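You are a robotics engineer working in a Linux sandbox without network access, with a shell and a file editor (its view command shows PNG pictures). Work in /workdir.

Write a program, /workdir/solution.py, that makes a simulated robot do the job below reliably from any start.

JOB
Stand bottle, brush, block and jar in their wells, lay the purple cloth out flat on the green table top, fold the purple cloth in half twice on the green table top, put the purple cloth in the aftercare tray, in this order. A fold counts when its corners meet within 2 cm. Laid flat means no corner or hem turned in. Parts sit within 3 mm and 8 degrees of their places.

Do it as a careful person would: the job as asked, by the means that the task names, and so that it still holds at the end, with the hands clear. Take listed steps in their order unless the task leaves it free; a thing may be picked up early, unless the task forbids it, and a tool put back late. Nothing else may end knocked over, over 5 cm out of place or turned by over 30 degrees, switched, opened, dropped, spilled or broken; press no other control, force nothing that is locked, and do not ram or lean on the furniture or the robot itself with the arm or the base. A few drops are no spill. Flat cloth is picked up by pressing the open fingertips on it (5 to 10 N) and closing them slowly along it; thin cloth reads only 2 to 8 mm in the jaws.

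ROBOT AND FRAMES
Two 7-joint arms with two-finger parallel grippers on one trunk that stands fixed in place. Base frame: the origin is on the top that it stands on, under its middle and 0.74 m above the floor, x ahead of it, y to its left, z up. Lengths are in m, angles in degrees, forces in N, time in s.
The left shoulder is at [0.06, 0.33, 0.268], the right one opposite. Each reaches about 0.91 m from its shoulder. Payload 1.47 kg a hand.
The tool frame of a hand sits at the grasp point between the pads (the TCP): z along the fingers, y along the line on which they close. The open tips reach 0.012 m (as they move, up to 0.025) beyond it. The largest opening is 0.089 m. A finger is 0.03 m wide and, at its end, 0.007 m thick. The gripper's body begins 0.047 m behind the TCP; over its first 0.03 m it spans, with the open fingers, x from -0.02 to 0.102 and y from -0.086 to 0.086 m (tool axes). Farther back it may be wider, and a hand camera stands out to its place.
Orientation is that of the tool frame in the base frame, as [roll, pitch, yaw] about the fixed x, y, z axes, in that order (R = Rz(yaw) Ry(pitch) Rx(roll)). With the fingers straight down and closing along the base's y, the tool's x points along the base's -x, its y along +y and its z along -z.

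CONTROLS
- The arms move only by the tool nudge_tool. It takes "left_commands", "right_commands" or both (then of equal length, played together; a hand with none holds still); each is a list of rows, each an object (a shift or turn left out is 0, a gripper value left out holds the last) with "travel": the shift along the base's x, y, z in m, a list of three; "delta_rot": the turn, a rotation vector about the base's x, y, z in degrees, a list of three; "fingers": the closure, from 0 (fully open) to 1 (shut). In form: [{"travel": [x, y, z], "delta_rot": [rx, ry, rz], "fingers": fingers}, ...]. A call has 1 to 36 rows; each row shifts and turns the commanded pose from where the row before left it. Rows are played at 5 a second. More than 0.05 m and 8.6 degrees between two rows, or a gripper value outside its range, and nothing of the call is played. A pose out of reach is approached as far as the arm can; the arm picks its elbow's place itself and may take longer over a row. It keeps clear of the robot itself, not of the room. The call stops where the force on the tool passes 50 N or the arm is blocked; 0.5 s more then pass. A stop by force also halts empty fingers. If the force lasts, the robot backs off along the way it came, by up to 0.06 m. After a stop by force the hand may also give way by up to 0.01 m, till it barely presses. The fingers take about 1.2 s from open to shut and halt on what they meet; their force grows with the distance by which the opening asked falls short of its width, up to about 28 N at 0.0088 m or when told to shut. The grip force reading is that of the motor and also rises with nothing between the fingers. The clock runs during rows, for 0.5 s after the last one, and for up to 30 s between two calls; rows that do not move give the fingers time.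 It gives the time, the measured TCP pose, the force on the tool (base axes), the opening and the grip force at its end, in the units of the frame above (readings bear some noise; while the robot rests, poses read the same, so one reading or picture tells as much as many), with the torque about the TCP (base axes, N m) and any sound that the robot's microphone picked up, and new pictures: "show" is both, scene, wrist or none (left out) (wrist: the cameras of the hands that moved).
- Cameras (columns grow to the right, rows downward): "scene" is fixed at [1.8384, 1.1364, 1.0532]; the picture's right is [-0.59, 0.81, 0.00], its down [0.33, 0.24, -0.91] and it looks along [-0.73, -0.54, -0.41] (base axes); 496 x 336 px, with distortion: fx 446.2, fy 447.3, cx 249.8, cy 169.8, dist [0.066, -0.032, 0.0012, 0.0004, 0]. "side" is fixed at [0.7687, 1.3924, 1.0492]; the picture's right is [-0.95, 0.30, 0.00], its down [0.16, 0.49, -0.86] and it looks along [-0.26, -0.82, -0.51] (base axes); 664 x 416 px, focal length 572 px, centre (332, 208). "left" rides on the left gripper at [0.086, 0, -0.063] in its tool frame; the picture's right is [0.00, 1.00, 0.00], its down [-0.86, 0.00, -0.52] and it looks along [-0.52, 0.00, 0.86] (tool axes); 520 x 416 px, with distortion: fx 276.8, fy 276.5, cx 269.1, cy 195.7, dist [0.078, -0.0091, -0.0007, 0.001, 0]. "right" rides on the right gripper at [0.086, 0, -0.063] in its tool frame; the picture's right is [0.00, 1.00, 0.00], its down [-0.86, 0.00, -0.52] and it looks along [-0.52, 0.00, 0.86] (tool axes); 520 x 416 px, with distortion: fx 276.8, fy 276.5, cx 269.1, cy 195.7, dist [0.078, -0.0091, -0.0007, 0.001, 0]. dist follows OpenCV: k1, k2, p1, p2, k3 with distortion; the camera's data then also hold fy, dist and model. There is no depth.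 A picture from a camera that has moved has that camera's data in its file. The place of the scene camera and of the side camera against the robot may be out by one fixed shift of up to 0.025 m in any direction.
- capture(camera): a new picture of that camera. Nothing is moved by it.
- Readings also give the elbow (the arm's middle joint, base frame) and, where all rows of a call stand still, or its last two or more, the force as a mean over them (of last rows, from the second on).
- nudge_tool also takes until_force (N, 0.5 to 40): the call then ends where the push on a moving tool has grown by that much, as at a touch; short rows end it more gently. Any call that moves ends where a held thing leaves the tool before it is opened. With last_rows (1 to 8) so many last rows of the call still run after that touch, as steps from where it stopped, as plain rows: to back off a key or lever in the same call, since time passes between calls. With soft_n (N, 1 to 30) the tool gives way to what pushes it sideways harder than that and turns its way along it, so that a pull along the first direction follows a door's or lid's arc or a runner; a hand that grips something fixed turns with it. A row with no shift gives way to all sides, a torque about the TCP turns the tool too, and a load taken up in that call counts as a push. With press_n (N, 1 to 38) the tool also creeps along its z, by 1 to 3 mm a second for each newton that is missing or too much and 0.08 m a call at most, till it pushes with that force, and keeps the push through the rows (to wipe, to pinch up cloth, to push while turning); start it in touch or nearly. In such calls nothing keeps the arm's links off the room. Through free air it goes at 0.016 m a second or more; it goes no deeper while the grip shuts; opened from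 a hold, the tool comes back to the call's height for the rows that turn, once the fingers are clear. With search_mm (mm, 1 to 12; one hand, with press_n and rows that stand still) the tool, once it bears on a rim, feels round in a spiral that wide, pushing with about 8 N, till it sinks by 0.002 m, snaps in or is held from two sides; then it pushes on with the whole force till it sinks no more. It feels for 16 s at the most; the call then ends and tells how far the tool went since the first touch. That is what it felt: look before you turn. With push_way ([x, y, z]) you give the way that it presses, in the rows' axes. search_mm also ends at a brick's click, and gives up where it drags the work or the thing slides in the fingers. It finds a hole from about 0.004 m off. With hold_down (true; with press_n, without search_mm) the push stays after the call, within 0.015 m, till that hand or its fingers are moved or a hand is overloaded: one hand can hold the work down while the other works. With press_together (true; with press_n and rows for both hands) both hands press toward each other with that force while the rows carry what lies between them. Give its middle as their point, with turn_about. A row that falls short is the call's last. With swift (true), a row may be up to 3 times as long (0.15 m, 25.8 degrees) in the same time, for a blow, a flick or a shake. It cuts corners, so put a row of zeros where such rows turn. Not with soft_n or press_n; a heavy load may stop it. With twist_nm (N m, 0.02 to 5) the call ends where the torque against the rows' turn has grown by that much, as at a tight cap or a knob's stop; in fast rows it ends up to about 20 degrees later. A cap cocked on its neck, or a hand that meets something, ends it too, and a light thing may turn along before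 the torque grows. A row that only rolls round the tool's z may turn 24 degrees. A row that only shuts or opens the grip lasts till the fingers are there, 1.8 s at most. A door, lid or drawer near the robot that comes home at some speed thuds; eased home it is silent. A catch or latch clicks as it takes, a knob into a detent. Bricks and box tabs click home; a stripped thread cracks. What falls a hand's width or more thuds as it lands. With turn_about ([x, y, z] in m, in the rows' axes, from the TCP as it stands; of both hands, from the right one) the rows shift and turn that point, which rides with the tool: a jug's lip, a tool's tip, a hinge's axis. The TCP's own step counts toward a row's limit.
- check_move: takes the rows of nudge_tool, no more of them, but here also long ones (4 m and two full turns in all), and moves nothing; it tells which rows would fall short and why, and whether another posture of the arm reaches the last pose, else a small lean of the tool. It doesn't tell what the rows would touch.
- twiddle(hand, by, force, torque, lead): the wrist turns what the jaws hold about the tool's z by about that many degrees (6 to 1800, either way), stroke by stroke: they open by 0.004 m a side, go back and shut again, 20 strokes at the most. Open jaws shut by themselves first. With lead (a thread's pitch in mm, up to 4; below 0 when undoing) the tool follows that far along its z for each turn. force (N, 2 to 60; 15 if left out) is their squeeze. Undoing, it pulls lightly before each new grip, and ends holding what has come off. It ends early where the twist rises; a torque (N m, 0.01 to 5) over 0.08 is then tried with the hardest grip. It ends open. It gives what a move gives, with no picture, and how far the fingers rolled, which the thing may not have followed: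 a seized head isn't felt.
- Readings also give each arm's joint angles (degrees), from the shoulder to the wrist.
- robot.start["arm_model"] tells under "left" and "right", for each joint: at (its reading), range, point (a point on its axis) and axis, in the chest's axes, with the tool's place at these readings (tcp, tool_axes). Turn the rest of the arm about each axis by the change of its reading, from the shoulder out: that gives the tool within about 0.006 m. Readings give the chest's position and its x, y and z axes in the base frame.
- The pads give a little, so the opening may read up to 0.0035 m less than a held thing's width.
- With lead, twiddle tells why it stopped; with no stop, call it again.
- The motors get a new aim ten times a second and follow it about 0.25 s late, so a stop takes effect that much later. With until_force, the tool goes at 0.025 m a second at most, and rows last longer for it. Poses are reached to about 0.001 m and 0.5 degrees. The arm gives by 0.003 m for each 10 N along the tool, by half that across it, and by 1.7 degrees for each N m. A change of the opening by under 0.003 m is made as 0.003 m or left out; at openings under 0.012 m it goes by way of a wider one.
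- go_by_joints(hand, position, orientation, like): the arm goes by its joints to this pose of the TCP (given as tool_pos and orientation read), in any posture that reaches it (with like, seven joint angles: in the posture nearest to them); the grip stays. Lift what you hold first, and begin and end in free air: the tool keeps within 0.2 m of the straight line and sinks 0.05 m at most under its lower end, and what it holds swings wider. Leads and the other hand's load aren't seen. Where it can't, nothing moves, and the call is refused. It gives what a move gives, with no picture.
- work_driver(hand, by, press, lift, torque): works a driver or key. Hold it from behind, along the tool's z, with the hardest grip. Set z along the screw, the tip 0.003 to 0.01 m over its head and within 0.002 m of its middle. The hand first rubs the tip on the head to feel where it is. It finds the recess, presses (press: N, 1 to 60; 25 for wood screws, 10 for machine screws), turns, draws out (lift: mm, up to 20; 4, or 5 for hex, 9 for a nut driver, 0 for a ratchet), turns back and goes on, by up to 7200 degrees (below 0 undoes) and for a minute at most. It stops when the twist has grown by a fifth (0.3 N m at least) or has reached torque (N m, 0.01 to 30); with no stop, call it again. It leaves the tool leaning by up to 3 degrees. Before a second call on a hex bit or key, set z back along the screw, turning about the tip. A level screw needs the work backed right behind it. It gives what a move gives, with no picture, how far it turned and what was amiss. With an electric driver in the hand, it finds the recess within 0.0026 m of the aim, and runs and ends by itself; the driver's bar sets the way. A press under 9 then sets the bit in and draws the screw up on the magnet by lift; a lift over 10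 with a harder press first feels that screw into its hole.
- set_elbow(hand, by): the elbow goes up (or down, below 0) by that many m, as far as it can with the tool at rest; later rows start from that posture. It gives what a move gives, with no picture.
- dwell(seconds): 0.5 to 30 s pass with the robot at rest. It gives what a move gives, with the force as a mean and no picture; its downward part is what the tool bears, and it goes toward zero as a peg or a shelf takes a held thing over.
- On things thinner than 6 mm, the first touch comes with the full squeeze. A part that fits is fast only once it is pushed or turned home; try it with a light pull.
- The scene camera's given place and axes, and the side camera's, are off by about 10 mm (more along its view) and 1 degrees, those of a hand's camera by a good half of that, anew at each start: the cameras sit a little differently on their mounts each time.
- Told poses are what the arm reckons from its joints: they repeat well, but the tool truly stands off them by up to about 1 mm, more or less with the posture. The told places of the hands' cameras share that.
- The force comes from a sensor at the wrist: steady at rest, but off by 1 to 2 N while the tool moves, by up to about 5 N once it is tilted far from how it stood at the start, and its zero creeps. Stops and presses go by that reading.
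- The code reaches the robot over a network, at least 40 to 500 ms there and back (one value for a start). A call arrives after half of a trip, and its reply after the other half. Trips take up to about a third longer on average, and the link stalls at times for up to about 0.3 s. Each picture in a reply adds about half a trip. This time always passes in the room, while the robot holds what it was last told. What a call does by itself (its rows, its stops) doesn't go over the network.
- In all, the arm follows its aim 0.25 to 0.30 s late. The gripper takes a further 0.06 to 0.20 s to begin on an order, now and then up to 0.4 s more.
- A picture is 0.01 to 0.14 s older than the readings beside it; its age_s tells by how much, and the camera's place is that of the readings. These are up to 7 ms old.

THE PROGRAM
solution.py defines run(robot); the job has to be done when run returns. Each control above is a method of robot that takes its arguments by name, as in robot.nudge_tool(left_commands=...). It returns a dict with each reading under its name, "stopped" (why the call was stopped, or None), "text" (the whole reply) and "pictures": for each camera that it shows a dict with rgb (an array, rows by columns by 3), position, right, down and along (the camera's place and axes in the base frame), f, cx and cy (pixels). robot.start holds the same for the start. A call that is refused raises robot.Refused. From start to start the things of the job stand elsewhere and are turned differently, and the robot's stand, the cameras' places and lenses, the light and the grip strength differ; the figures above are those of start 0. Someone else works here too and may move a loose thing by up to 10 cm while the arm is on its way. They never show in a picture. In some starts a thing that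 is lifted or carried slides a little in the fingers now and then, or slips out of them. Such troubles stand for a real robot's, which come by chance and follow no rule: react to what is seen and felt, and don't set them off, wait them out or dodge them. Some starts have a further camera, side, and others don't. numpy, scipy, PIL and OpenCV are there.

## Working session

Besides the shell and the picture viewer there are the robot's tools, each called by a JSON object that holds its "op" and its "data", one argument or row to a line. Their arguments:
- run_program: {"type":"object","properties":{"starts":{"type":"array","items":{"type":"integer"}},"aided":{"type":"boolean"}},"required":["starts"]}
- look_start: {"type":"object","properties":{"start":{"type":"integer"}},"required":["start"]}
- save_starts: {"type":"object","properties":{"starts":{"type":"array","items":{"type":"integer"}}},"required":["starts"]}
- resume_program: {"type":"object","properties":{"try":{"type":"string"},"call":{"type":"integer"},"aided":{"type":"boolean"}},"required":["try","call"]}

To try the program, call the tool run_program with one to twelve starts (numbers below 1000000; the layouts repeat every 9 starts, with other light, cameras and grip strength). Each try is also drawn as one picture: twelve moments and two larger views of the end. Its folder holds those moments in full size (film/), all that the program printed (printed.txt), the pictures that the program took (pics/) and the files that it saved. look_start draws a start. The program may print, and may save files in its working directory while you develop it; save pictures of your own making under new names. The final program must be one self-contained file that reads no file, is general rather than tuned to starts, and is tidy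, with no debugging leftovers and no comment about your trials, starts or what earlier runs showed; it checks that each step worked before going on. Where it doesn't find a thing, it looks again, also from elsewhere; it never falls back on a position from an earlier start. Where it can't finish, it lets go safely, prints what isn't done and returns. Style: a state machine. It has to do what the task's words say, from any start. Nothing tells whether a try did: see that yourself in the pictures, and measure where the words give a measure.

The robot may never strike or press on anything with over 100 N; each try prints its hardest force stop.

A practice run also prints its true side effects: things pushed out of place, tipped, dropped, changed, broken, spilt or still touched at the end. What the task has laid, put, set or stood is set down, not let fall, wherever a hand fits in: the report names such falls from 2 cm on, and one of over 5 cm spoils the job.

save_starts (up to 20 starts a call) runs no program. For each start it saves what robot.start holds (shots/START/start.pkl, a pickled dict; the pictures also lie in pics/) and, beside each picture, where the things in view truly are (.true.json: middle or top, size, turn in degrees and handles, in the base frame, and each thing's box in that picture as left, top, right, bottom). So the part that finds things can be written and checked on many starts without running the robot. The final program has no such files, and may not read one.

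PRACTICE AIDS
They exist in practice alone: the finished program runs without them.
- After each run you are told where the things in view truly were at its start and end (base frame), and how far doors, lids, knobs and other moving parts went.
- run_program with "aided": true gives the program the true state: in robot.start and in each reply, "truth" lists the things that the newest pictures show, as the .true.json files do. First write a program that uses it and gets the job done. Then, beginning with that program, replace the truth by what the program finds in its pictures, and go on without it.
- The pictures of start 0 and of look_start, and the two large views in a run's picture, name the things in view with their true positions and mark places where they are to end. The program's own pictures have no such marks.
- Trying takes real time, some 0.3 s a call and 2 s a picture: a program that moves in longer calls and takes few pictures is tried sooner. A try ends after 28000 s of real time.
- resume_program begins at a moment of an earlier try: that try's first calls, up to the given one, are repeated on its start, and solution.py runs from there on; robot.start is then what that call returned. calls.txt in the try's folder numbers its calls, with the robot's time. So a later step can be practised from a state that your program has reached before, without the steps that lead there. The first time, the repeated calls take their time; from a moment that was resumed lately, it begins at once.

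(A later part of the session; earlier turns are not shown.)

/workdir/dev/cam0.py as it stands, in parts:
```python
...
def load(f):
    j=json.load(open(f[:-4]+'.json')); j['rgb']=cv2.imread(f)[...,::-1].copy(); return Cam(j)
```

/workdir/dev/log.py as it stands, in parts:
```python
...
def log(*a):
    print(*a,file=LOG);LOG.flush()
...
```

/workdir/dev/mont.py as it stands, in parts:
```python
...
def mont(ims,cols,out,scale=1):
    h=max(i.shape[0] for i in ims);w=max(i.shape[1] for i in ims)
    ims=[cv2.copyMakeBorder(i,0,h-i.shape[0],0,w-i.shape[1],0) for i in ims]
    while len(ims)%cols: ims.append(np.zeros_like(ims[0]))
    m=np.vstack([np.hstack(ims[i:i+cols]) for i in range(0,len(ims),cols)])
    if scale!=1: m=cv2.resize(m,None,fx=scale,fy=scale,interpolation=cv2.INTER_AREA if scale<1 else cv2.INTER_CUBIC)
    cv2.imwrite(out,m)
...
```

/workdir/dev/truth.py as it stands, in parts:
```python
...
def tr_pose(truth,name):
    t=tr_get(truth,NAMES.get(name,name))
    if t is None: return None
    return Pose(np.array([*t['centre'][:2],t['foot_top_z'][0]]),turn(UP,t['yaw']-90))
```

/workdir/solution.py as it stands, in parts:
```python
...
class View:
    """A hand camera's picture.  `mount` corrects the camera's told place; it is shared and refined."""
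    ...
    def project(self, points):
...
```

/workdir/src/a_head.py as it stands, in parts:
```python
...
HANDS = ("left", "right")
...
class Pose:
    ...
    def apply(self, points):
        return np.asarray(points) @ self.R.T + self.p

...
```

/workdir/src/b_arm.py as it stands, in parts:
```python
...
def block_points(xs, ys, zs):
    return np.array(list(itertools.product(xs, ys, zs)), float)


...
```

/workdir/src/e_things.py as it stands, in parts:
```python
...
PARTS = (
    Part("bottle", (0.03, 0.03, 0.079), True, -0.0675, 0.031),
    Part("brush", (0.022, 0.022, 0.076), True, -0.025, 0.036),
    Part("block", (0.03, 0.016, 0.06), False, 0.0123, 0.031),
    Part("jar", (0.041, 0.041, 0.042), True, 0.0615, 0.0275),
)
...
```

```bash
cd /workdir && for f in build.py b.sh multi.sh log.py truth.py off.py clothlib.py t_parts.py t_c5.py t_c7.py t_e1.py t_e2.py t_p1.py t_s1.py zoom.py mont.py; do echo "### $f"; cat dev/$f; done
```

```text
### build.py
import sys,glob
s=''.join(open(f).read() for f in sorted(glob.glob('/workdir/src/*.py')))
for f in sys.argv[1:]: s+='\n\n'+open(f).read()
open('/workdir/solution.py','w').write(s.rstrip()+'\n')
### b.sh
#!/bin/bash
# b.sh test 'PARAMS'
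cd /workdir; echo "PAR=dict($2)" > tmp/par.py; python3 dev/build.py tmp/par.py dev/log.py dev/truth.py dev/clothlib.py dev/t_$1.py
### multi.sh
#!/bin/bash
# multi.sh N grep cols scale: logs of the last N runs and one sheet
cd /workdir; rm -f tmp/a.png; date; R=$(ls -d runs/* | tail -$1); for r in $R; do echo == $r; cat $r/log.txt | grep -E "${2:-.}" | sed 's/ q\[[^]]*\]//g; s/STOP.*//' | cut -c1-230; done
python3 - $3 $4 $R <<'P'
import sys,glob,pickle,cv2,numpy as np
sys.path.insert(0,'/workdir/dev')
from mont import mont
ims=[]
for d in sys.argv[3:]:
  for f in sorted(glob.glob(d+'/v*.pkl')):
    v=pickle.load(open(f,'rb'))
    if v['tag']=='start': continue
    im=np.ascontiguousarray(v['pic']['rgb'][...,::-1])[:416,:520].copy();cv2.putText(im,'%s %s %s'%(d[5:8],v['cam'],v['tag']),(4,22),0,0.8,(0,0,255),2);ims.append(im)
mont(ims,int(sys.argv[1]),'/workdir/tmp/a.png',float(sys.argv[2]))
P
### log.py
import pickle,time,sys
LOG=open('log.txt','w')
def log(*a):
    print(*a,file=LOG);LOG.flush()
class Logged:
    def __init__(s,robot):
        s._r=robot;s.start=dict(robot.start);s.Refused=robot.Refused;s.truth=robot.start.get('truth');s.n=0;s.last=robot.start;s.tag=''
        if 'arm_model' not in s.start:
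            s.start['arm_model']=pickle.load(open('/workdir/shots/0/start.pkl','rb'))['arm_model']
    def __getattr__(s,name):
        def call(**k):
            s.n+=1
            try: r=getattr(s._r,name)(**k)
            except s.Refused as e:
                log('  REFUSED',name,e); raise
            s.truth=r.get('truth') or s.truth
            if 'time_s' in r: s.last=r
            if name=='capture':
                pickle.dump(dict(pic=r['pictures'][k['camera']],cam=k['camera'],truth=s.truth,last={a:b for a,b in s.last.items() if a not in('pictures','text')},tag=s.tag,n=s.n),open('v%03d_%s.pkl'%(s.n,k['camera']),'wb'))
                log('  #%d capture'%s.n,k['camera'],s.tag)
            elif name=='check_move': log('  check',r['text'][:300])
            else:
                hs=[k['hand']] if 'hand' in k else [h for h in HANDS if h+'_commands' in k]
                o={a:b for a,b in k.items() if a not in('left_commands','right_commands','position','orientation','hand','like')}
                log('  #%d %.0fs %s'%(s.n,r['time_s'],name[:5]),o or '',*['%s p%s F%s w%.4f q%s'%(h[0],r[h+'_tool_pos'],r[h+'_force'],r[h+'_grip_width'],[round(x) for x in r[h+'_joint angles']]) for h in hs],('STOP '+r['stopped'].split(';')[0]) if r['stopped'] else '',r['text'].split('time_s')[0].strip() if not r['stopped'] else '',*[l for l in r['text'].split('\n') if 'sound' in l or 'heard' in l])
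            return r
        return call
### truth.py
NAMES={'bottle':'chain wash bottle','brush':'chain brush','block':'buffing block','jar':'polish jar'}
def tr_get(truth,name):
    for t in truth:
        if t['name']==name and 'centre' in t: return t
def tr_pose(truth,name):
    t=tr_get(truth,NAMES.get(name,name))
    if t is None: return None
    return Pose(np.array([*t['centre'][:2],t['foot_top_z'][0]]),turn(UP,t['yaw']-90))
### off.py
import sys,glob,pickle,time
exec(''.join(open(f).read() for f in sorted(glob.glob('/workdir/src/*.py'))))
exec(open('/workdir/dev/truth.py').read())
class Fake:
    Refused=Exception
    def __init__(s,n=0): s.start=pickle.load(open('/workdir/shots/%d/start.pkl'%n,'rb'))
np.set_printoptions(precision=3,suppress=True,linewidth=170)
### clothlib.py
def cl(robot):
    t=tr_get(robot.truth,'purple cloth')
    return np.array(t['own_corners'])
def show(robot,rig,tag,*hands):
    robot.tag=tag
    for h in hands:
        if h in HANDS: rig.look(h)
        else: robot.capture(camera=h)
    t=tr_get(robot.truth,'purple cloth')
    log('CLOTH',tag,{k:v for k,v in t.items() if k not in('name','corners','box')} if t else None)
def tip_pose(p,h,yaw,tilt=0,w=0.0):
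    R=hand_axes(yaw,tilt)
    return Pose(at_height(p,h)-R[:,2]*tip_reach(w)+UP*0.015*abs(np.sin(np.radians(tilt))),R)
def pinch(rig,hand,inward,w=0.03,f=7,steps=8):
    f0=rig.force(hand)
    rig.move({hand:[rig.aim[hand].raised(-0.06)]},0.025,until_force=5)
    for _ in range(8):
        rig.play({hand:[{}]*3},press_n=f)
        if (rig.force(hand)-f0)[2]>0.65*f: break
    rows=[{'fingers':closure(x),'travel':(inward*w/2/steps).tolist()} for x in np.linspace(w,0,steps+1)[1:]]
    rig.play({hand:rows+[{}]},press_n=f)
def overview(robot,rig,tag,pt=(0.36,-0.13),h=0.36):
    rig.travel('left',Pose(np.array([0.42,0.2,0.2]),hand_axes(180)),opening=0.088)
    rig.travel('right',camera_over(pt,h,180,15),opening=0.088)
    show(robot,rig,tag,'right')
def tension(rig,axis):
    r=rig.reading
    return (np.array(r['right_mean force'])-np.array(r['left_mean force']))@axis/2
def pinch2(rig,inward,w=0.02,f=7,steps=6,share=0.5):
    """inward: dict hand->unit vector"""
    for hand in inward:
        f0=rig.force(hand)
        rig.move({hand:[rig.aim[hand].raised(-0.06)]},0.025,until_force=5)
        for _ in range(8):
            rig.play({hand:[{}]*3},press_n=f)
            if (rig.force(hand)-f0)[2]>0.65*f: break
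        rows=[{'fingers':closure(x),'travel':(inward[hand]*w*share/steps).tolist()} for x in np.linspace(w,0,steps+1)[1:]]
        rig.play({hand:rows+[{}]},press_n=f)
        rig.move({hand:[rig.aim[hand].raised(0.006)]},0.05)
def release(rig,outward,w=0.02,steps=3,share=0.5):
    rig.play({h:[{'fingers':closure(x),'travel':(o*w*share/steps).tolist()} for x in np.linspace(0,w,steps+1)[1:]]+[{}]*2 for h,o in outward.items()})
def tip(pose,w=0): return pose.p+pose.R[:,2]*tip_reach(w)
def plan_pair(rig,A,B,yawsA,yawsB,way):
    best=None
    for ha,hb in (('left','right'),('right','left')):
        for ya in yawsA:
            for yb in yawsB:
                P={ha:[tip_pose(a,a[2],ya+da,0) for a,b,da,db in way],hb:[tip_pose(b,b[2],yb+db,0) for a,b,da,db in way]}
                q,m=rig.best_pair(P)
                if q is None: continue
                merit=min(m,0.03)-2e-5*sum(np.linalg.norm(q[h]-rig.joints(h)[0]) for h in HANDS)
                if best is None or merit>best[0]: best=(merit,m,q,P,ha,hb)
    log('pair',best[1],best[2],best[4]);return best[2:]
def spread(rig,outward,w=0.03,steps=5,share=0.5,f=3):
    rig.play({h:[{}]*2+[{'fingers':closure(x),'travel':(o*w*share/steps).tolist()} for x in np.linspace(0,w,steps+1)[1:]]+[{}] for h,o in outward.items()},press_n=f)
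def barp(c,b,s,roll=0,yl=180,yr=180):
    out={}
    for h,k,yaw in (('left',-1,yl),('right',1,yr)):
        R=turn(heading(b),-roll)@hand_axes(b+yaw)
        out[h]=Pose(np.array(c,float)+k*s/2*heading(b)-R[:,2]*0.0255,R)
    return out
def bar2(c,b,s,lean,first='left',roll=0):
    out={}
    for h,k,yaw in ((first,-1,0),(HANDS[1-HANDS.index(first)],1,180)):
        R=turn(heading(b),-roll)@hand_axes(b+yaw,-lean)
        out[h]=Pose(np.array(c,float)+k*s/2*heading(b)-R[:,2]*0.0255+UP*0.015*np.sin(np.radians(lean)),R)
    return out
def pinch3(rig,inward,w=0.036,f=7,steps=8,share=0.5):
    f0={h:rig.force(h) for h in inward}
    for hand in inward:
        rig.move({hand:[rig.aim[hand].raised(-0.06)]},0.025,until_force=5)
    for _ in range(8):
        rig.play({h:[{}]*3 for h in inward},press_n=f)
        if all((rig.force(h)-f0[h])[2]>0.65*f for h in inward): break
    rig.play({h:[{'fingers':closure(x),'travel':(inward[h]*w*share/steps).tolist()} for x in np.linspace(w,0,steps+1)[1:]]+[{}] for h in inward},press_n=f)
    rig.move({h:[rig.aim[h].raised(0.006)] for h in inward},0.05)
def spreadof(robot):
    C=cl(robot);D=np.linalg.norm(C[:,None]-C,axis=-1);return D.max().round(4)
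def pinch4(rig,inward,W,f=7,steps=8,share=0.5,end=0):
    f0={h:rig.force(h) for h in inward}
    for hand in inward:
        rig.move({hand:[rig.aim[hand].raised(-0.06)]},0.025,until_force=5)
    for _ in range(8):
        rig.play({h:[{}]*3 for h in inward},press_n=f)
        if all((rig.force(h)-f0[h])[2]>0.65*f for h in inward): break
    rig.play({h:[{'fingers':closure(x),'travel':(inward[h]*W[h]*share/steps).tolist()} for x in np.linspace(W[h],end,steps+1)[1:]]+[{}] for h in inward},press_n=f)
    rig.move({h:[rig.aim[h].raised(0.006+0.0002*f)] for h in inward},0.05)
    log('GRIP',[(rig.opening(h),rig.reading[h+'_grip_force']) for h in inward])
def both_to(rig,P,opening):
    q,m=rig.best_pair(P);log('margin',m)
    if m<0.015: raise Trouble('margin %f'%m)
    for h in ('right','left'): rig.travel(h,P[h][0],opening=opening,posture=q[h])
    rig.move({h:P[h][1:2] for h in HANDS},0.2,rest=1)
def press_close(rig,hands,w,f,steps,end=0):
    f0={h:rig.force(h) for h in hands}
    for hand in hands:
        rig.move({hand:[rig.aim[hand].raised(-0.04)]},0.025,until_force=5)
    for _ in range(8):
        rig.play({h:[{}]*3 for h in hands},press_n=f,push_way=[0,0,-1])
        if all((rig.force(h)-f0[h])[2]>0.65*f for h in hands): break
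    rig.play({h:[{'fingers':closure(x),'travel':[0,0,1e-5]} for x in np.linspace(w,end,steps+1)[1:]]+[{}] for h in hands},press_n=f,push_way=[0,0,-1])
    log('GRIP',[(rig.opening(h),rig.reading[h+'_grip_force']) for h in hands])
def report(robot,tag=''):
    C=cl(robot);log('SPREAD',tag,spreadof(robot),((C-C.mean(0))*1000).round().astype(int).tolist())
### t_parts.py
def run(robot):
    robot=Logged(robot);rig=Rig(robot);T=robot.truth
    tray=tr_pose(T,'aftercare tray');poses={p:tr_pose(T,p.name) for p in PARTS}
    robot.tag='survey'
    rig.travel('left',camera_over((0.33,0.22),0.42,0));rig.look('left')
    for pt,h,yaw,tilt in [((0.33,-0.27),0.42,0,31),((0.32,-0.28),0.33,90,31),((0.30,-0.30),0.30,180,-5),((0.28,-0.32),0.25,250,-10)]:
        rig.travel('right',camera_over(pt,h,yaw,tilt));rig.look('right')
    for p in PARTS:
        ob=[Box(tray,TRAY_SIZE)]+[o.box(poses[o]) for o in PARTS if o is not p]
        tf=plan_transfer(rig,p,poses[p],p.seat(tray),ob)
        print(p.name,tf.posture.round())
        rig.travel('right',tf.hover,[tf.pick,*tf.way,tf.place,tf.place.raised(0.1)],obstacles=ob+[p.box(poses[p])],posture=tf.posture,opening=0.08)
        robot.tag='hover '+p.name;rig.look('right')
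        rig.grip({'right':tf.width+0.016})
        rig.move({'right':[tf.pick]},0.1,rest=1)
        rig.grip({'right':tf.width-0.012},3)
        robot.tag='grip '+p.name;rig.look('right')
        rig.move({'right':tf.way[:1]},0.1,rest=1)
        robot.tag='lift '+p.name;rig.look('right')
        rig.move({'right':tf.way[1:]},0.15,rest=1)
        rig.move({'right':[tf.place.raised(0.028)]},0.1,rest=2)
        robot.tag='above '+p.name;rig.look('right')
        st=rig.move({'right':[tf.place.raised(-0.002)]},0.02,until_force=4)
        if rig.pose('right').p[2]>tf.place.p[2]+0.004:
            rig.play({'right':[{}]*5},press_n=6,search_mm=4,push_way=[0,0,-1]);print(rig.reading['text'][:300])
        print('err',rig.pose('right').p-tf.place.p)
        rig.grip({'right':tf.width+0.008})
        rig.move({'right':[tf.place.raised(0.07)]},0.1,rest=1)
        robot.tag='after '+p.name;rig.look('right')
        print(tr_get(robot.truth,NAMES[p.name]),p.seat(tray).p)
        poses[p]=p.seat(tray)
    robot.tag='end'
    rig.travel('right',camera_over((0.33,-0.27),0.42,0));rig.look('right')
### t_c5.py
def run(robot):
    robot=Logged(robot);rig=Rig(robot)
    show(robot,rig,'start','left')
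    C=cl(robot);w=0.032;Y=np.array([0,1.,0]);X=np.array([1.,0,0])
    A=np.array([0.32,0.152+0.006+w/2,0])
    way=[tip_pose(A,0.03,180),tip_pose(A,0.05,180),tip_pose((0.36,0.0),0.06,180),tip_pose((0.37,-0.18),0.04,180),tip_pose((0.38,-0.24),0.004,180)]
    rig.travel('right',Pose(np.array([0.40,-0.45,0.22]),hand_axes(180)),opening=0.088)
    rig.travel('left',way[0],way[1:],opening=w)
    show(robot,rig,'hover','left')
    pinch2(rig,{"left":Y},w,steps=8)
    rig.move({'left':way[1:2]},0.08,rest=2)
    show(robot,rig,'up','left')
    rig.move({'left':way[2:]},0.1,rest=2)
    show(robot,rig,'down','left')
    spread(rig,{'left':-Y},w)
    rig.move({'left':[rig.aim['left'].raised(0.05)]},0.08)
    show(robot,rig,'open','left')
    overview(robot,rig,'flat')
### t_c7.py
def run(robot):
    robot=Logged(robot);rig=Rig(robot)
    show(robot,rig,'start','right')
    C=cl(robot);w=0.036;Y=np.array([0,1.,0]);X=np.array([1.,0,0])
    d=unit(at_height(C[1]-C[2],0));o=np.cross(UP,d);a=bearing(d)
    A=at_height(C[2]+0.011*d-(0.004+w/2)*o,0);B=at_height(C[1]-0.011*d-(0.004+w/2)*o,0)
    s=np.linalg.norm(A-B)-0.004
    def bar(x,y,z,b,roll=0):
        c=np.array([x,y,z]);out={}
        for h,k,yaw in (('left',-1,180),('right',1,180)):
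            R=turn(heading(b),-roll)@hand_axes(b+yaw)
            out[h]=Pose(c+k*s/2*heading(b)-R[:,2]*0.0255,R)
        return out
    m=(A+B)/2;yc=-0.135
    way=[bar(*m[:2],0.15,a),bar(*m[:2],0.012,a),bar(*(m-0.02*o)[:2],0.05,a),bar(0.37,-0.1,0.2,-20),bar(0.33,yc,0.28,-70,20),bar(0.25,yc,0.28,-90,35),bar(0.16,yc,0.26,-90,42),bar(0.20,yc,0.215,-90,38),bar(0.32,yc,0.12,-90,20),bar(0.42,yc,0.035,-90),bar(0.48,yc,0.015,-90),bar(0.485,yc,0.002,-90)]
    P={h:[p[h] for p in way] for h in HANDS}
    q,m=rig.best_pair(P);log(q,m)
    rig.travel('right',Pose(np.array([0.40,-0.45,0.22]),hand_axes(180)),opening=0.088)
    for h in ('left','right'):
        rig.travel(h,P[h][1],P[h][2:],opening=w,posture=q[h])
    log(rig.joints('left'),rig.joints('right'))
    show(robot,rig,'hover','left','right')
    pinch2(rig,{'left':-o},w,steps=8)
    pinch2(rig,{'right':-o},w,steps=8)
    rig.move({h:P[h][2:6] for h in HANDS},0.1,rest=2)
    show(robot,rig,'up','left','right')
    log('RES',[(cl(robot)[i]-tip(rig.pose(h))).round(3) for i,h in ((2,'left'),(1,'right'))])
    rig.move({h:P[h][6:7] for h in HANDS},0.1,rest=2)
    show(robot,rig,'mid','scene')
    rig.move({h:P[h][7:] for h in HANDS},0.1,rest=2)
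    show(robot,rig,'down','left','right')
    spread(rig,{h:X for h in HANDS},w)
    rig.move({h:[rig.aim[h].raised(0.05)] for h in HANDS},0.08)
    show(robot,rig,'open','left','right')
    overview(robot,rig,'flat')
### t_e1.py
def run(robot):
    robot=Logged(robot);rig=Rig(robot)
    show(robot,rig,'start','right')
    C=cl(robot);w=0.036;X=np.array([1.,0,0]);Y=np.array([0,1.,0])
    NR,FR,FL,NL=[at_height(c,0) for c in C]
    n=(NR+NL)/2;f=(FR+FL)/2;s=np.linalg.norm(f-n)-0.026;b=bearing(f-n);m=(n+f)/2
    xc=0.54+PAR['over']-(s+0.026)/2;y=PAR.get('y',-0.03)
    best=None
    for near in HANDS:
      for yn in (0,180):
        for yf in (0,180):
            def B(c,b=0,r=0):
                out={}
                for h,k,yaw in ((near,-1,yn),(HANDS[1-HANDS.index(near)],1,yf)):
                    R=turn(heading(b),-r)@hand_axes(b+yaw)
                    out[h]=Pose(np.array(c,float)+k*s/2*heading(b)-R[:,2]*0.0255,R)
                return out
            r=PAR.get('roll',0)
            way=[B(m+0.15*UP,b),B(m+0.012*UP,b),B(m+0.15*UP,b),B((xc,y-0.19,0.14),0,r/2),B((xc,y-0.16,0.10),0,r),B((xc,y-0.06,0.03),0,r),B((xc,y-0.005,0.015),0,r),B((xc,y,0.005),0,r)]
            P={h:[p[h] for p in way] for h in HANDS}
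            q,mm=rig.best_pair(P);log(near,yn,yf,mm)
            if best is None or mm>best[0]: best=(mm,P)
    P=best[1]
    both_to(rig,P,w)
    press_close(rig,HANDS,w,7,8)
    rig.move({h:P[h][2:4] for h in HANDS},0.1,rest=2)
    rig.move({h:P[h][4:] for h in HANDS},0.1,rest=2)
    release(rig,{h:Y for h in HANDS},0.03)
    rig.move({h:[rig.aim[h].shifted(0.05*UP+0.02*Y)] for h in HANDS},0.06,rest=2)
    show(robot,rig,'away','left','right')
    rig.move({h:[rig.aim[h].raised(0.1)] for h in HANDS},0.2)
    rig.travel('left',Pose(np.array([0.42,0.25,0.2]),hand_axes(180)),opening=0.088)
    rig.travel('right',Pose(np.array([0.56,-0.21,0.04]),hand_axes(90,-25)),opening=0.088)
    show(robot,rig,'edge','right')
    overview(robot,rig,'flat',(0.42,-0.1),0.3)
### t_e2.py
def run(robot):
    robot=Logged(robot);rig=Rig(robot)
    show(robot,rig,'start','right')
    C=cl(robot);X=np.array([1.,0,0]);Y=np.array([0,1.,0]);L=PAR.get('L',13);w=PAR.get('w',0.06);r0=PAR.get('r0',28)
    xe=(C[1][0]+C[2][0])/2;yh=(C[1][1]+C[2][1])/2;xn=C[0][0]
    ys={'right':yh+0.016,'left':yh+0.121}
    def B(x,z,r,w,dy=0):
        # x,z: middle of the outer fingertip's inner edge
        out={}
        for h,yaw in (('right',90),('left',270)):
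            R=turn(Y,r)@hand_axes(yaw,-L)
            o=R[:,1]*np.sign(R[0,1])
            out[h]=Pose(np.array([x,ys[h]+dy,z])-R[:,2]*(tip_reach(w)+0.0015)-o*w/2,R)
        return out
    d=PAR.get('d',0.015);s,c=np.sin(np.radians(r0)),np.cos(np.radians(r0));x0=xe-d*s-PAR.get('push',0.002);z0=-0.002-d*c
    scoop=[B(x0+0.02,0.15,r0/2,w),B(x0+0.016,0.02,r0,w),B(x0+0.016,z0,r0,w),B(x0,z0,r0,w),B(x0-0.002,z0+0.013,r0,w),B(x0-0.010,z0+0.021,r0,w)]
    shut=[B(x0-0.010,z0+0.021,r0,x) for x in np.linspace(w,0.003,7)[1:]]
    xg=x0-0.010;back=xe-xg-0.003+0.0;xc=(xe+xn)/2;Rr=xg-xc
    arc=[B(xc+Rr*np.cos(np.radians(a)),0.006+0.9*Rr*np.sin(np.radians(a)),r0-(r0+PAR.get('r1',12))*min(1,a/120),0.003) for a in (20,45,70,90,110,135,160)]+[B(xn+PAR.get('short',0.016),0.010,-PAR.get('r1',12),0.003)]
    P={h:[p[h] for p in scoop+shut+arc] for h in HANDS}
    both_to(rig,P,w)
    rig.move({h:P[h][2:4] for h in HANDS},0.05,rest=1)
    show(robot,rig,'touch','left','right')
    rig.move({h:P[h][4:6] for h in HANDS},0.03,rest=1)
    show(robot,rig,'lifted','left','right')
    rows=rig.rows({h:P[h][6:12] for h in HANDS},0.1)
    for h in HANDS:
        for row,x in zip(rows[h],np.linspace(w,0,7)[1:]): row['fingers']=closure(x)
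        rows[h]+=[{}]*2
    rig.play(rows);log('GRIP',[rig.opening(h) for h in HANDS])
    rig.move({h:P[h][12:16] for h in HANDS},0.1,rest=1);log('GRIP',[rig.opening(h) for h in HANDS])
    show(robot,rig,'up','left','right')
    rig.move({h:P[h][16:] for h in HANDS},0.1,rest=1);log('GRIP',[rig.opening(h) for h in HANDS])
    show(robot,rig,'down','left','right');report(robot,'held')
    rig.move({h:[rig.aim[h].shifted(-0.005*X)] for h in HANDS},0.01,openings={h:0.016 for h in HANDS},rest=2)
    rig.move({h:[rig.aim[h].shifted(-0.02*X+0.003*UP),rig.aim[h].shifted(-0.03*X+0.04*UP)] for h in HANDS},0.04,rest=2)
    show(robot,rig,'away','left','right')
    report(robot,PAR)
### t_p1.py
def run(robot):
    robot=Logged(robot);rig=Rig(robot)
    show(robot,rig,'start','right')
    C=cl(robot);w=0.044;X=np.array([1.,0,0]);Y=np.array([0,1.,0]);D=-Y
    tray=tr_pose(robot.truth,'aftercare tray');c=tray.apply((0.032,0,0.004));b=bearing(tray.R[:,0]);D=-tray.R[:,1]
    g=np.array([0.417,-0.222+0.004+w/2,0])
    def T(p,h,yaw): return Pose(at_height(p,h+0.0255),hand_axes(yaw))
    e=c+D*(0.068-0.042)
    way=[T(g,0.02,180),T(g,0.05,180),T(c-D*0.09,0.075,180+b),T(c-D*0.02,0.06,180+b),T(e+0.01*D,0.03,180+b),T(e+0.012*D,0.012,180+b)]
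    rig.travel('right',way[0],way[1:],opening=w)
    pinch2(rig,{'right':Y},w,steps=8)
    show(robot,rig,'pinched','right')
    rig.move({'right':way[1:3]},0.08,rest=2)
    show(robot,rig,'up','right')
    rig.move({'right':way[3:]},0.08,rest=2)
    show(robot,rig,'down','right')
    spread(rig,{'right':D},w)
    rig.move({'right':[rig.aim['right'].raised(0.06)]},0.06,rest=2)
    show(robot,rig,'away','right')
    overview(robot,rig,'flat',(0.37,-0.37),0.3)
### t_s1.py
def run(robot):
    robot=Logged(robot);rig=Rig(robot)
    robot.tag='survey'
    for h in HANDS: rig.look(h)
    V={'left':[((0.33,0.17),0.42,0,31),((0.33,0.2),0.33,-90,20),((0.36,0.2),0.30,180,5)],
       'right':[((0.33,-0.2),0.42,0,31),((0.32,-0.24),0.33,90,25),((0.30,-0.28),0.30,180,-5),((0.28,-0.32),0.25,250,-10)]}
    for h in HANDS:
        for pt,z,yaw,tilt in V[h]:
            rig.travel(h,camera_over(pt,z,yaw,tilt));rig.look(h)
### zoom.py
import sys,glob,pickle,cv2,numpy as np
sys.path.insert(0,'/workdir/dev')
from mont import mont
# zoom.py cols scale x0,y0,x1,y1 run:filter ...
x0,y0,x1,y1=map(int,sys.argv[3].split(','));ims=[]
runs=sorted(glob.glob('/workdir/runs/*'))
for a in sys.argv[4:]:
    r,k=a.split(':');d=runs[-1] if r=='last' else glob.glob('/workdir/runs/%s*'%r)[0]
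    for f in sorted(glob.glob(d+'/v*.pkl')):
        v=pickle.load(open(f,'rb'));name='%d %s %s'%(v['n'],v['cam'],v['tag'])
        if (k.isdigit() and int(k)!=v['n']) or (not k.isdigit() and k not in name): continue
        im=v['pic']['rgb'][y0:y1,x0:x1,::-1];im=(255*(im/255.)**0.75).astype(np.uint8)
        s=float(sys.argv[2]);im=cv2.resize(im,None,fx=s,fy=s,interpolation=cv2.INTER_CUBIC)
        cv2.putText(im,d.split('/')[-1][:3]+' '+name,(4,18),0,0.6,(0,0,255),2);ims.append(im)
mont(ims,int(sys.argv[1]),'/workdir/tmp/a.png')
### mont.py
import sys,cv2,numpy as np
def mont(ims,cols,out,scale=1):
    h=max(i.shape[0] for i in ims);w=max(i.shape[1] for i in ims)
    ims=[cv2.copyMakeBorder(i,0,h-i.shape[0],0,w-i.shape[1],0) for i in ims]
    while len(ims)%cols: ims.append(np.zeros_like(ims[0]))
    m=np.vstack([np.hstack(ims[i:i+cols]) for i in range(0,len(ims),cols)])
    if scale!=1: m=cv2.resize(m,None,fx=scale,fy=scale,interpolation=cv2.INTER_AREA if scale<1 else cv2.INTER_CUBIC)
    cv2.imwrite(out,m)
if __name__=='__main__':
    ims=[]
    for f in sys.argv[4:]:
        i=cv2.imread(f); cv2.putText(i,'/'.join(f.split('/')[1::2])[:-4],(4,14),0,0.45,(0,0,255),1); ims.append(i)
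    mont(ims,int(sys.argv[2]),sys.argv[1],float(sys.argv[3]))
```

```bash
cd /workdir && ls runs/049_start1 && python3 - <<'P'
import sys,glob,pickle,cv2,numpy as np
sys.path.insert(0,'dev')
from mont import mont
ims=[]
for s in (1,4):
  for f in sorted(glob.glob('runs/049_start%d/v*.pkl'%s))[2:]:
    v=pickle.load(open(f,'rb'));im=np.ascontiguousarray(v['pic']['rgb'][...,::-1]);cv2.putText(im,f[9:],(4,18),0,0.6,(0,0,255),2);ims.append(im)
mont(ims[:7]+ims[10:12],3,'tmp/a.png',1)
v=pickle.load(open(sorted(glob.glob('runs/049_start1/v*.pkl'))[5],'rb'))
for t in v['truth']: print(t)
print({k:x for k,x in v['pic'].items() if k!='rgb'})
P
```

```text
calls.txt
film
film.png
log.txt
pics
printed.txt
solution.py
v001_left.pkl
v002_right.pkl
v004_left.pkl
v008_left.pkl
v011_left.pkl
v014_right.pkl
v018_right.pkl
v020_right.pkl
v022_right.pkl
{'name': 'aftercare tray', 'centre': [0.288, -0.376, 0.014], 'size': [0.192, 0.256, 0.028], 'yaw': 89.0, 'tilt': 0, 'foot_top_z': [0.0, 0.028]}
{'name': 'chain wash bottle', 'centre': [0.164, -0.109, 0.04], 'size': [0.03, 0.03, 0.079], 'yaw': 126.0, 'tilt': 0, 'foot_top_z': [0.0, 0.079]}
{'name': 'chain brush', 'centre': [0.238, -0.128, 0.038], 'size': [0.022, 0.022, 0.076], 'yaw': 94.0, 'tilt': 0, 'foot_top_z': [0.0, 0.076]}
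{'name': 'buffing block', 'centre': [0.415, -0.167, 0.03], 'size': [0.016, 0.03, 0.06], 'yaw': 61.0, 'tilt': 0, 'foot_top_z': [0.0, 0.06]}
{'name': 'polish jar', 'centre': [0.486, -0.286, 0.021], 'size': [0.041, 0.041, 0.042], 'yaw': 66.0, 'tilt': 0, 'foot_top_z': [0.0, 0.042]}
{'name': 'purple cloth', 'centre': [0.341, 0.232, 0.012], 'corners': [[0.458, 0.135, 0.026], [0.464, 0.327, 0.003], [0.195, 0.302, 0.001], [0.205, 0.142, 0.007]], 'top_z': 0.037, 'own_corners': [[0.458, 0.135, 0.026], [0.464, 0.327, 0.003], [0.195, 0.302, 0.001], [0.205, 0.142, 0.007]], 'lies_open': 0.63}
{'name': 'green table top', 'top': [0.185, -0.072, 0.0], 'size': [0.895, 0.71], 'yaw': -90.0}
{'name': 'aftercare tray', 'top': [0.32, -0.376, 0.004], 'size': [0.182, 0.182], 'yaw': -91.0}
{'name': 'wooden tray', 'centre': [0.299, 0.153, 0.009], 'size': [0.2, 0.33, 0.018], 'yaw': 81.0, 'tilt': 0, 'foot_top_z': [0.0, 0.018]}
{'name': 'battery pack', 'centre': [0.27, 0.468, 0.025], 'size': [0.072, 0.11, 0.05], 'yaw': 90.0, 'tilt': 0, 'foot_top_z': [0.0, 0.05]}
{'name': 'red lead', 'centre': [0.385, 0.538, 0.003], 'corners': [[0.4, 0.449, 0.002], [0.405, 0.639, 0.007], [0.365, 0.639, 0.007], [0.371, 0.449, 0.002]], 'top_z': 0.007}
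{'name': 'yellow lead', 'centre': [0.465, 0.538, 0.003], 'corners': [[0.477, 0.452, 0.002], [0.485, 0.639, 0.007], [0.445, 0.639, 0.007], [0.452, 0.451, 0.002]], 'top_z': 0.007}
{'position': array([ 0.3289, -0.1998,  0.4207]), 'right': array([6.0e-04, 1.0e+00, 2.6e-03]), 'down': array([ 1.0e+00, -6.0e-04, -2.9e-03]), 'along': array([-0.0029,  0.0026, -1.    ]), 'f': 276.8, 'cx': 269.1, 'cy': 195.7, 'fy': 276.5, 'dist': array([ 0.078 , -0.0091, -0.0007,  0.001 ,  0.    ]), 'model': 'radial', 'age_s': 0.039}
```

View /workdir/tmp/a.png

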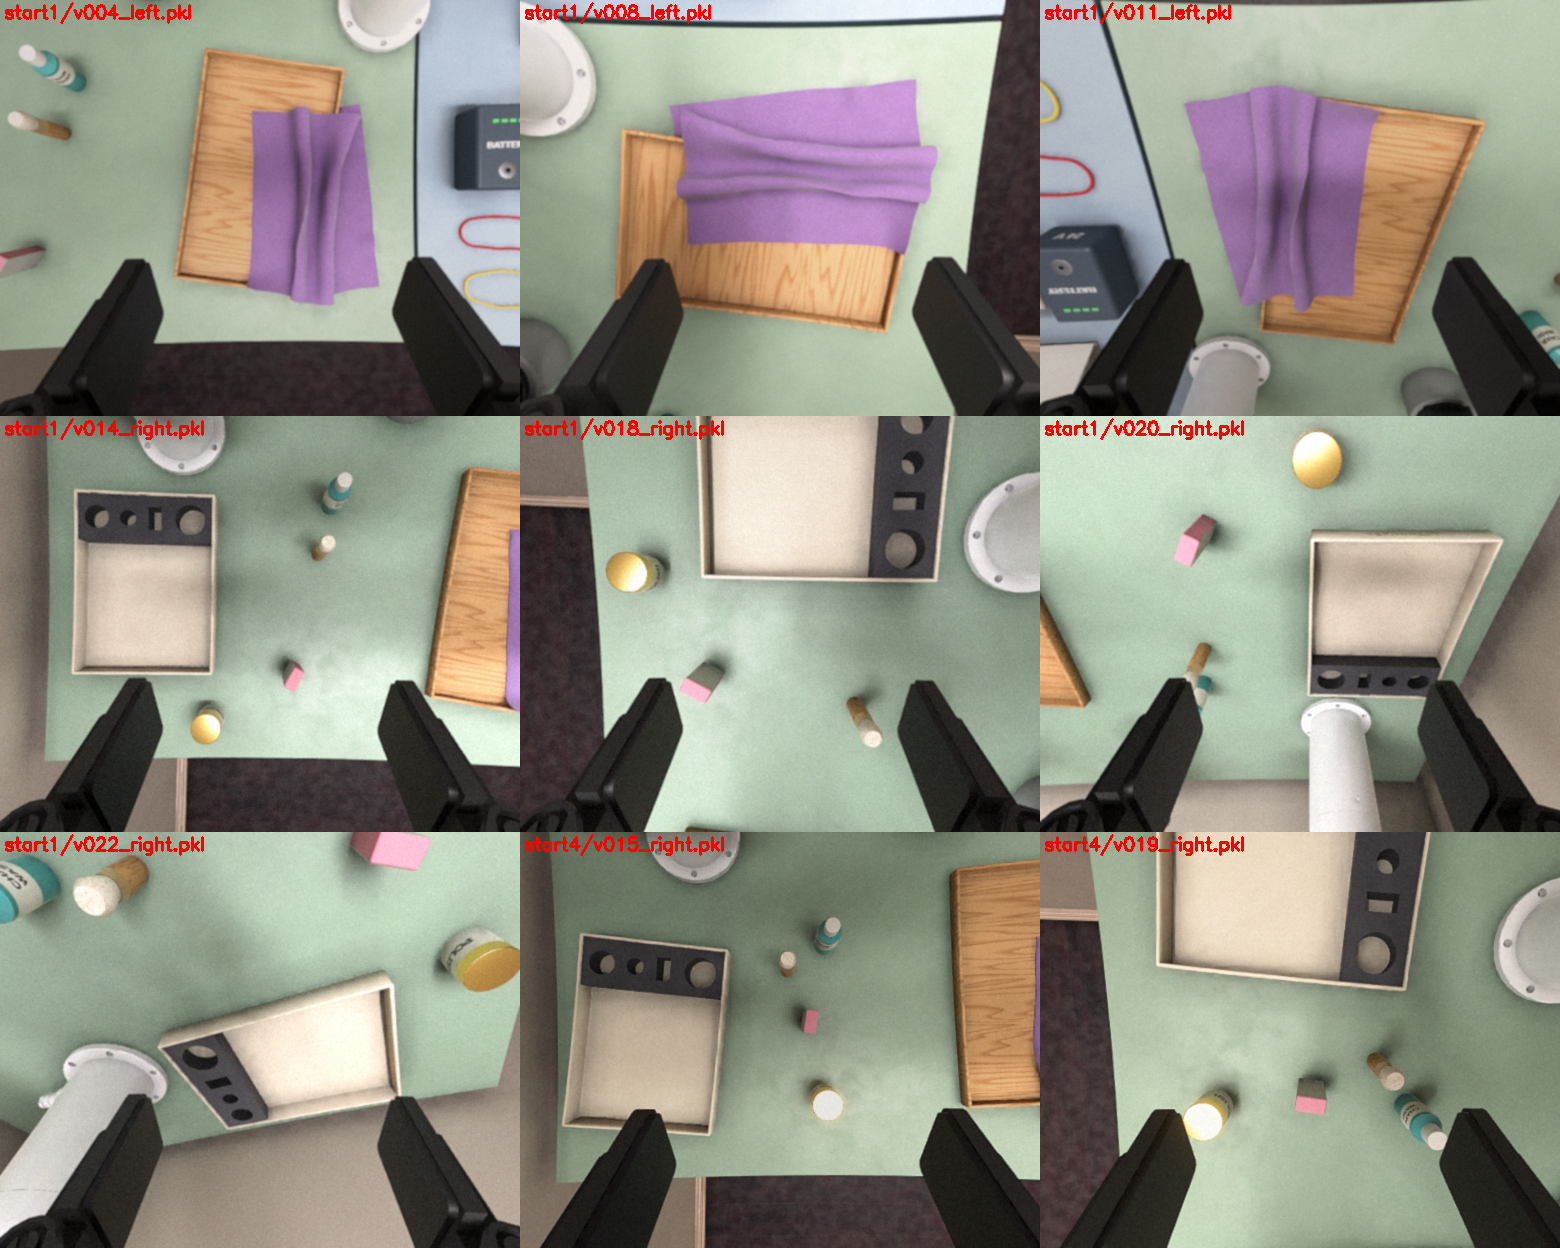

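```bash
cd /workdir && cat > dev/data.py <<'P'
exec(open('/workdir/dev/off.py').read())
sys.path.insert(0,'/workdir/dev')
from mont import mont
def load(f,mounts=None):
    v=pickle.load(open(f,'rb'));h=v['cam'];r=v['last']
    tool=Pose(np.array(r[h+'_tool_pos'],float),Rotation.from_euler('xyz',r[h+'_orientation'],degrees=True).as_matrix())
    w=View(v['pic'],np.zeros(6) if mounts is None else mounts[h],tool,r[h+'_grip_width']);w.truth=v['truth'];w.hand=h;w.tag=v['tag'];w.n=v['n'];w.file=f
    return w
def views_of(run,mounts=None):
    mounts=mounts or {h:np.zeros(6) for h in HANDS}
    return [load(f,mounts) for f in sorted(glob.glob('/workdir/runs/%s/v*.pkl'%run)) if f.endswith(('left.pkl','right.pkl'))]
P
python3 - <<'P'
exec(open('/workdir/dev/data.py').read())
def chroma(rgb):
    f=np.log(cv2.GaussianBlur(rgb.astype(np.float32),(0,0),1)+6)
    return np.stack([f[...,0]-f[...,1],f[...,2]-f[...,1],f[...,1]],-1)
def samp(v,c,P):
    px=v.project(np.array(P)).round().astype(int);ok=(px>=0).all(1)&(px[:,0]<520)&(px[:,1]<416)
    return np.median(c[px[ok,1],px[ok,0]],0) if ok.any() else np.full(3,np.nan)
for s in range(1,10):
    V=views_of('049_start%d'%s)
    R=[v for v in V if v.hand=='right'];L=[v for v in V if v.hand=='left']
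    if len(R)<2: continue
    v=R[1];c=chroma(v.rgb);T=v.truth
    t=samp(v,c,block_points(np.linspace(.15,.5,9),np.linspace(-.27,-.05,9),(0,)))
    tray=tr_pose(T,'aftercare tray');wood=tr_pose(T,'wooden tray')
    out={'cream':samp(v,c,tray.apply(block_points((0,.04,.08),(-.04,0,.04),(0.004,)))),'ins':samp(v,c,tray.apply(block_points((-.115,-.067),(-.04,-0.01,.03),(0.026,)))),
     'wood':samp(v,c,wood.apply(block_points((-.1,0,.1),(-.07,-0.06),(0.006,))))}
    for p in PARTS: out[p.name]=samp(v,c,tr_pose(T,p.name).apply([(0,0,p.size[2])]))
    v=L[1];c=chroma(v.rgb);t2=samp(v,c,block_points(np.linspace(.15,.5,9),(-0.02,0,0.35),(0,)));pu=samp(v,c,block_points(np.linspace(.25,.42,5),np.linspace(.17,.29,5),(0.01,)))
    np.set_printoptions(precision=2)
    print(s,'table',t,t2,'purple',pu-t2,*['%s%s'%(k,x-t) for k,x in out.items()])
P
```

```text
1 table [-0.09 -0.11  5.21] [-0.08 -0.13  5.19] purple [ 0.37  0.49 -0.5 ] cream[0.17 0.01 0.17] ins[ 0.12  0.16 -1.01] wood[ 0.39 -0.26 -0.1 ] bottle[0.14 0.07 0.13] brush[0.15 0.02 0.22] block[ 0.48  0.22 -0.04] jar[ 0.21 -0.37  0.23]
2 table [-0.09 -0.17  5.08] [-0.12 -0.14  5.35] purple [ 0.37  0.48 -0.42] cream[0.17 0.02 0.26] ins[ 0.15  0.12 -0.89] wood[ 0.39 -0.28 -0.12] bottle[0.12 0.08 0.21] brush[0.16 0.03 0.27] block[ 0.53  0.22 -0.1 ] jar[0.1  0.17 0.46]
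3 table [-0.07 -0.21  5.21] [-0.1  -0.18  5.42] purple [ 0.36  0.48 -0.57] cream[0.13 0.05 0.11] ins[ 0.15  0.13 -1.33] wood[ 0.33  0.42 -0.45] bottle[0.04 0.18 0.18] brush[0.09 0.13 0.16] block[ 0.21  0.09 -0.33] jar[0.08 0.19 0.17]
4 table [-0.08 -0.14  5.04] [-0.04 -0.17  5.21] purple [ 0.38  0.49 -0.43] cream[0.17 0.01 0.18] ins[ 0.12  0.17 -1.04] wood[ 0.37 -0.26 -0.1 ] bottle[0.14 0.07 0.14] brush[0.15 0.02 0.21] block[ 0.56  0.22 -0.27] jar[0.09 0.12 0.43]
5 table [-0.14 -0.09  5.04] [-0.17 -0.07  5.39] purple [ 0.38  0.5  -0.55] cream[0.18 0.02 0.3 ] ins[ 0.13  0.16 -0.98] wood[ 0.39  0.19 -0.28] bottle[0.14 0.08 0.38] brush[0.17 0.03 0.3 ] block[ 0.54  0.22 -0.11] jar[0.16 0.09 0.5 ]
6 table [-0.08 -0.16  5.14] [-0.04 -0.19  5.22] purple [ 0.37  0.5  -0.45] cream[0.17 0.02 0.1 ] ins[ 0.14  0.14 -1.31] wood[ 0.4  -0.29 -0.18] bottle[ 0.08  0.05 -0.18] brush[ 0.08 -0.05 -0.18] block[ 0.05 -0.   -0.39] jar[0.06 0.16 0.39]
7 table [-0.1  -0.08  5.15] [-0.1  -0.12  5.42] purple [ 0.37  0.48 -0.43] cream[0.17 0.02 0.22] ins[ 0.13  0.16 -0.97] wood[ 0.39 -0.27 -0.11] bottle[0.13 0.08 0.28] brush[0.17 0.01 0.18] block[ 0.52  0.21 -0.16] jar[0.1  0.07 0.41]
8 table [-0.09 -0.14  5.  ] [-0.07 -0.14  5.17] purple [ 0.38  0.51 -0.46] cream[0.18 0.02 0.24] ins[ 0.15  0.13 -0.94] wood[ 0.39 -0.27 -0.09] bottle[ 0.07  0.03 -0.26] brush[0.16 0.02 0.17] block[ 0.58  0.24 -0.4 ] jar[0.09 0.14 0.56]
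9 table [-0.08 -0.16  5.2 ] [-0.07 -0.15  5.3 ] purple [ 0.39  0.5  -0.52] cream[0.18 0.01 0.07] ins[ 0.14  0.14 -1.24] wood[ 0.38 -0.28 -0.15] bottle[0.09 0.11 0.36] brush[0.15 0.03 0.25] block[ 0.56  0.22 -0.36] jar[0.08 0.15 0.36]
```

```bash
cd /workdir && python3 - <<'P'
import sys,glob,pickle,cv2,numpy as np
sys.path.insert(0,'dev')
from mont import mont
ims=[]
for f in sorted(glob.glob('runs/005_start0/v*.pkl')):
    v=pickle.load(open(f,'rb'))
    if v['tag'].split()[0] in('hover','above','after'):
        im=np.ascontiguousarray(v['pic']['rgb'][...,::-1]);cv2.putText(im,v['tag'],(4,18),0,0.6,(0,0,255),2);ims.append(im)
mont(ims,3,'tmp/b.png',0.9)
P
```

```text
(no output)
```

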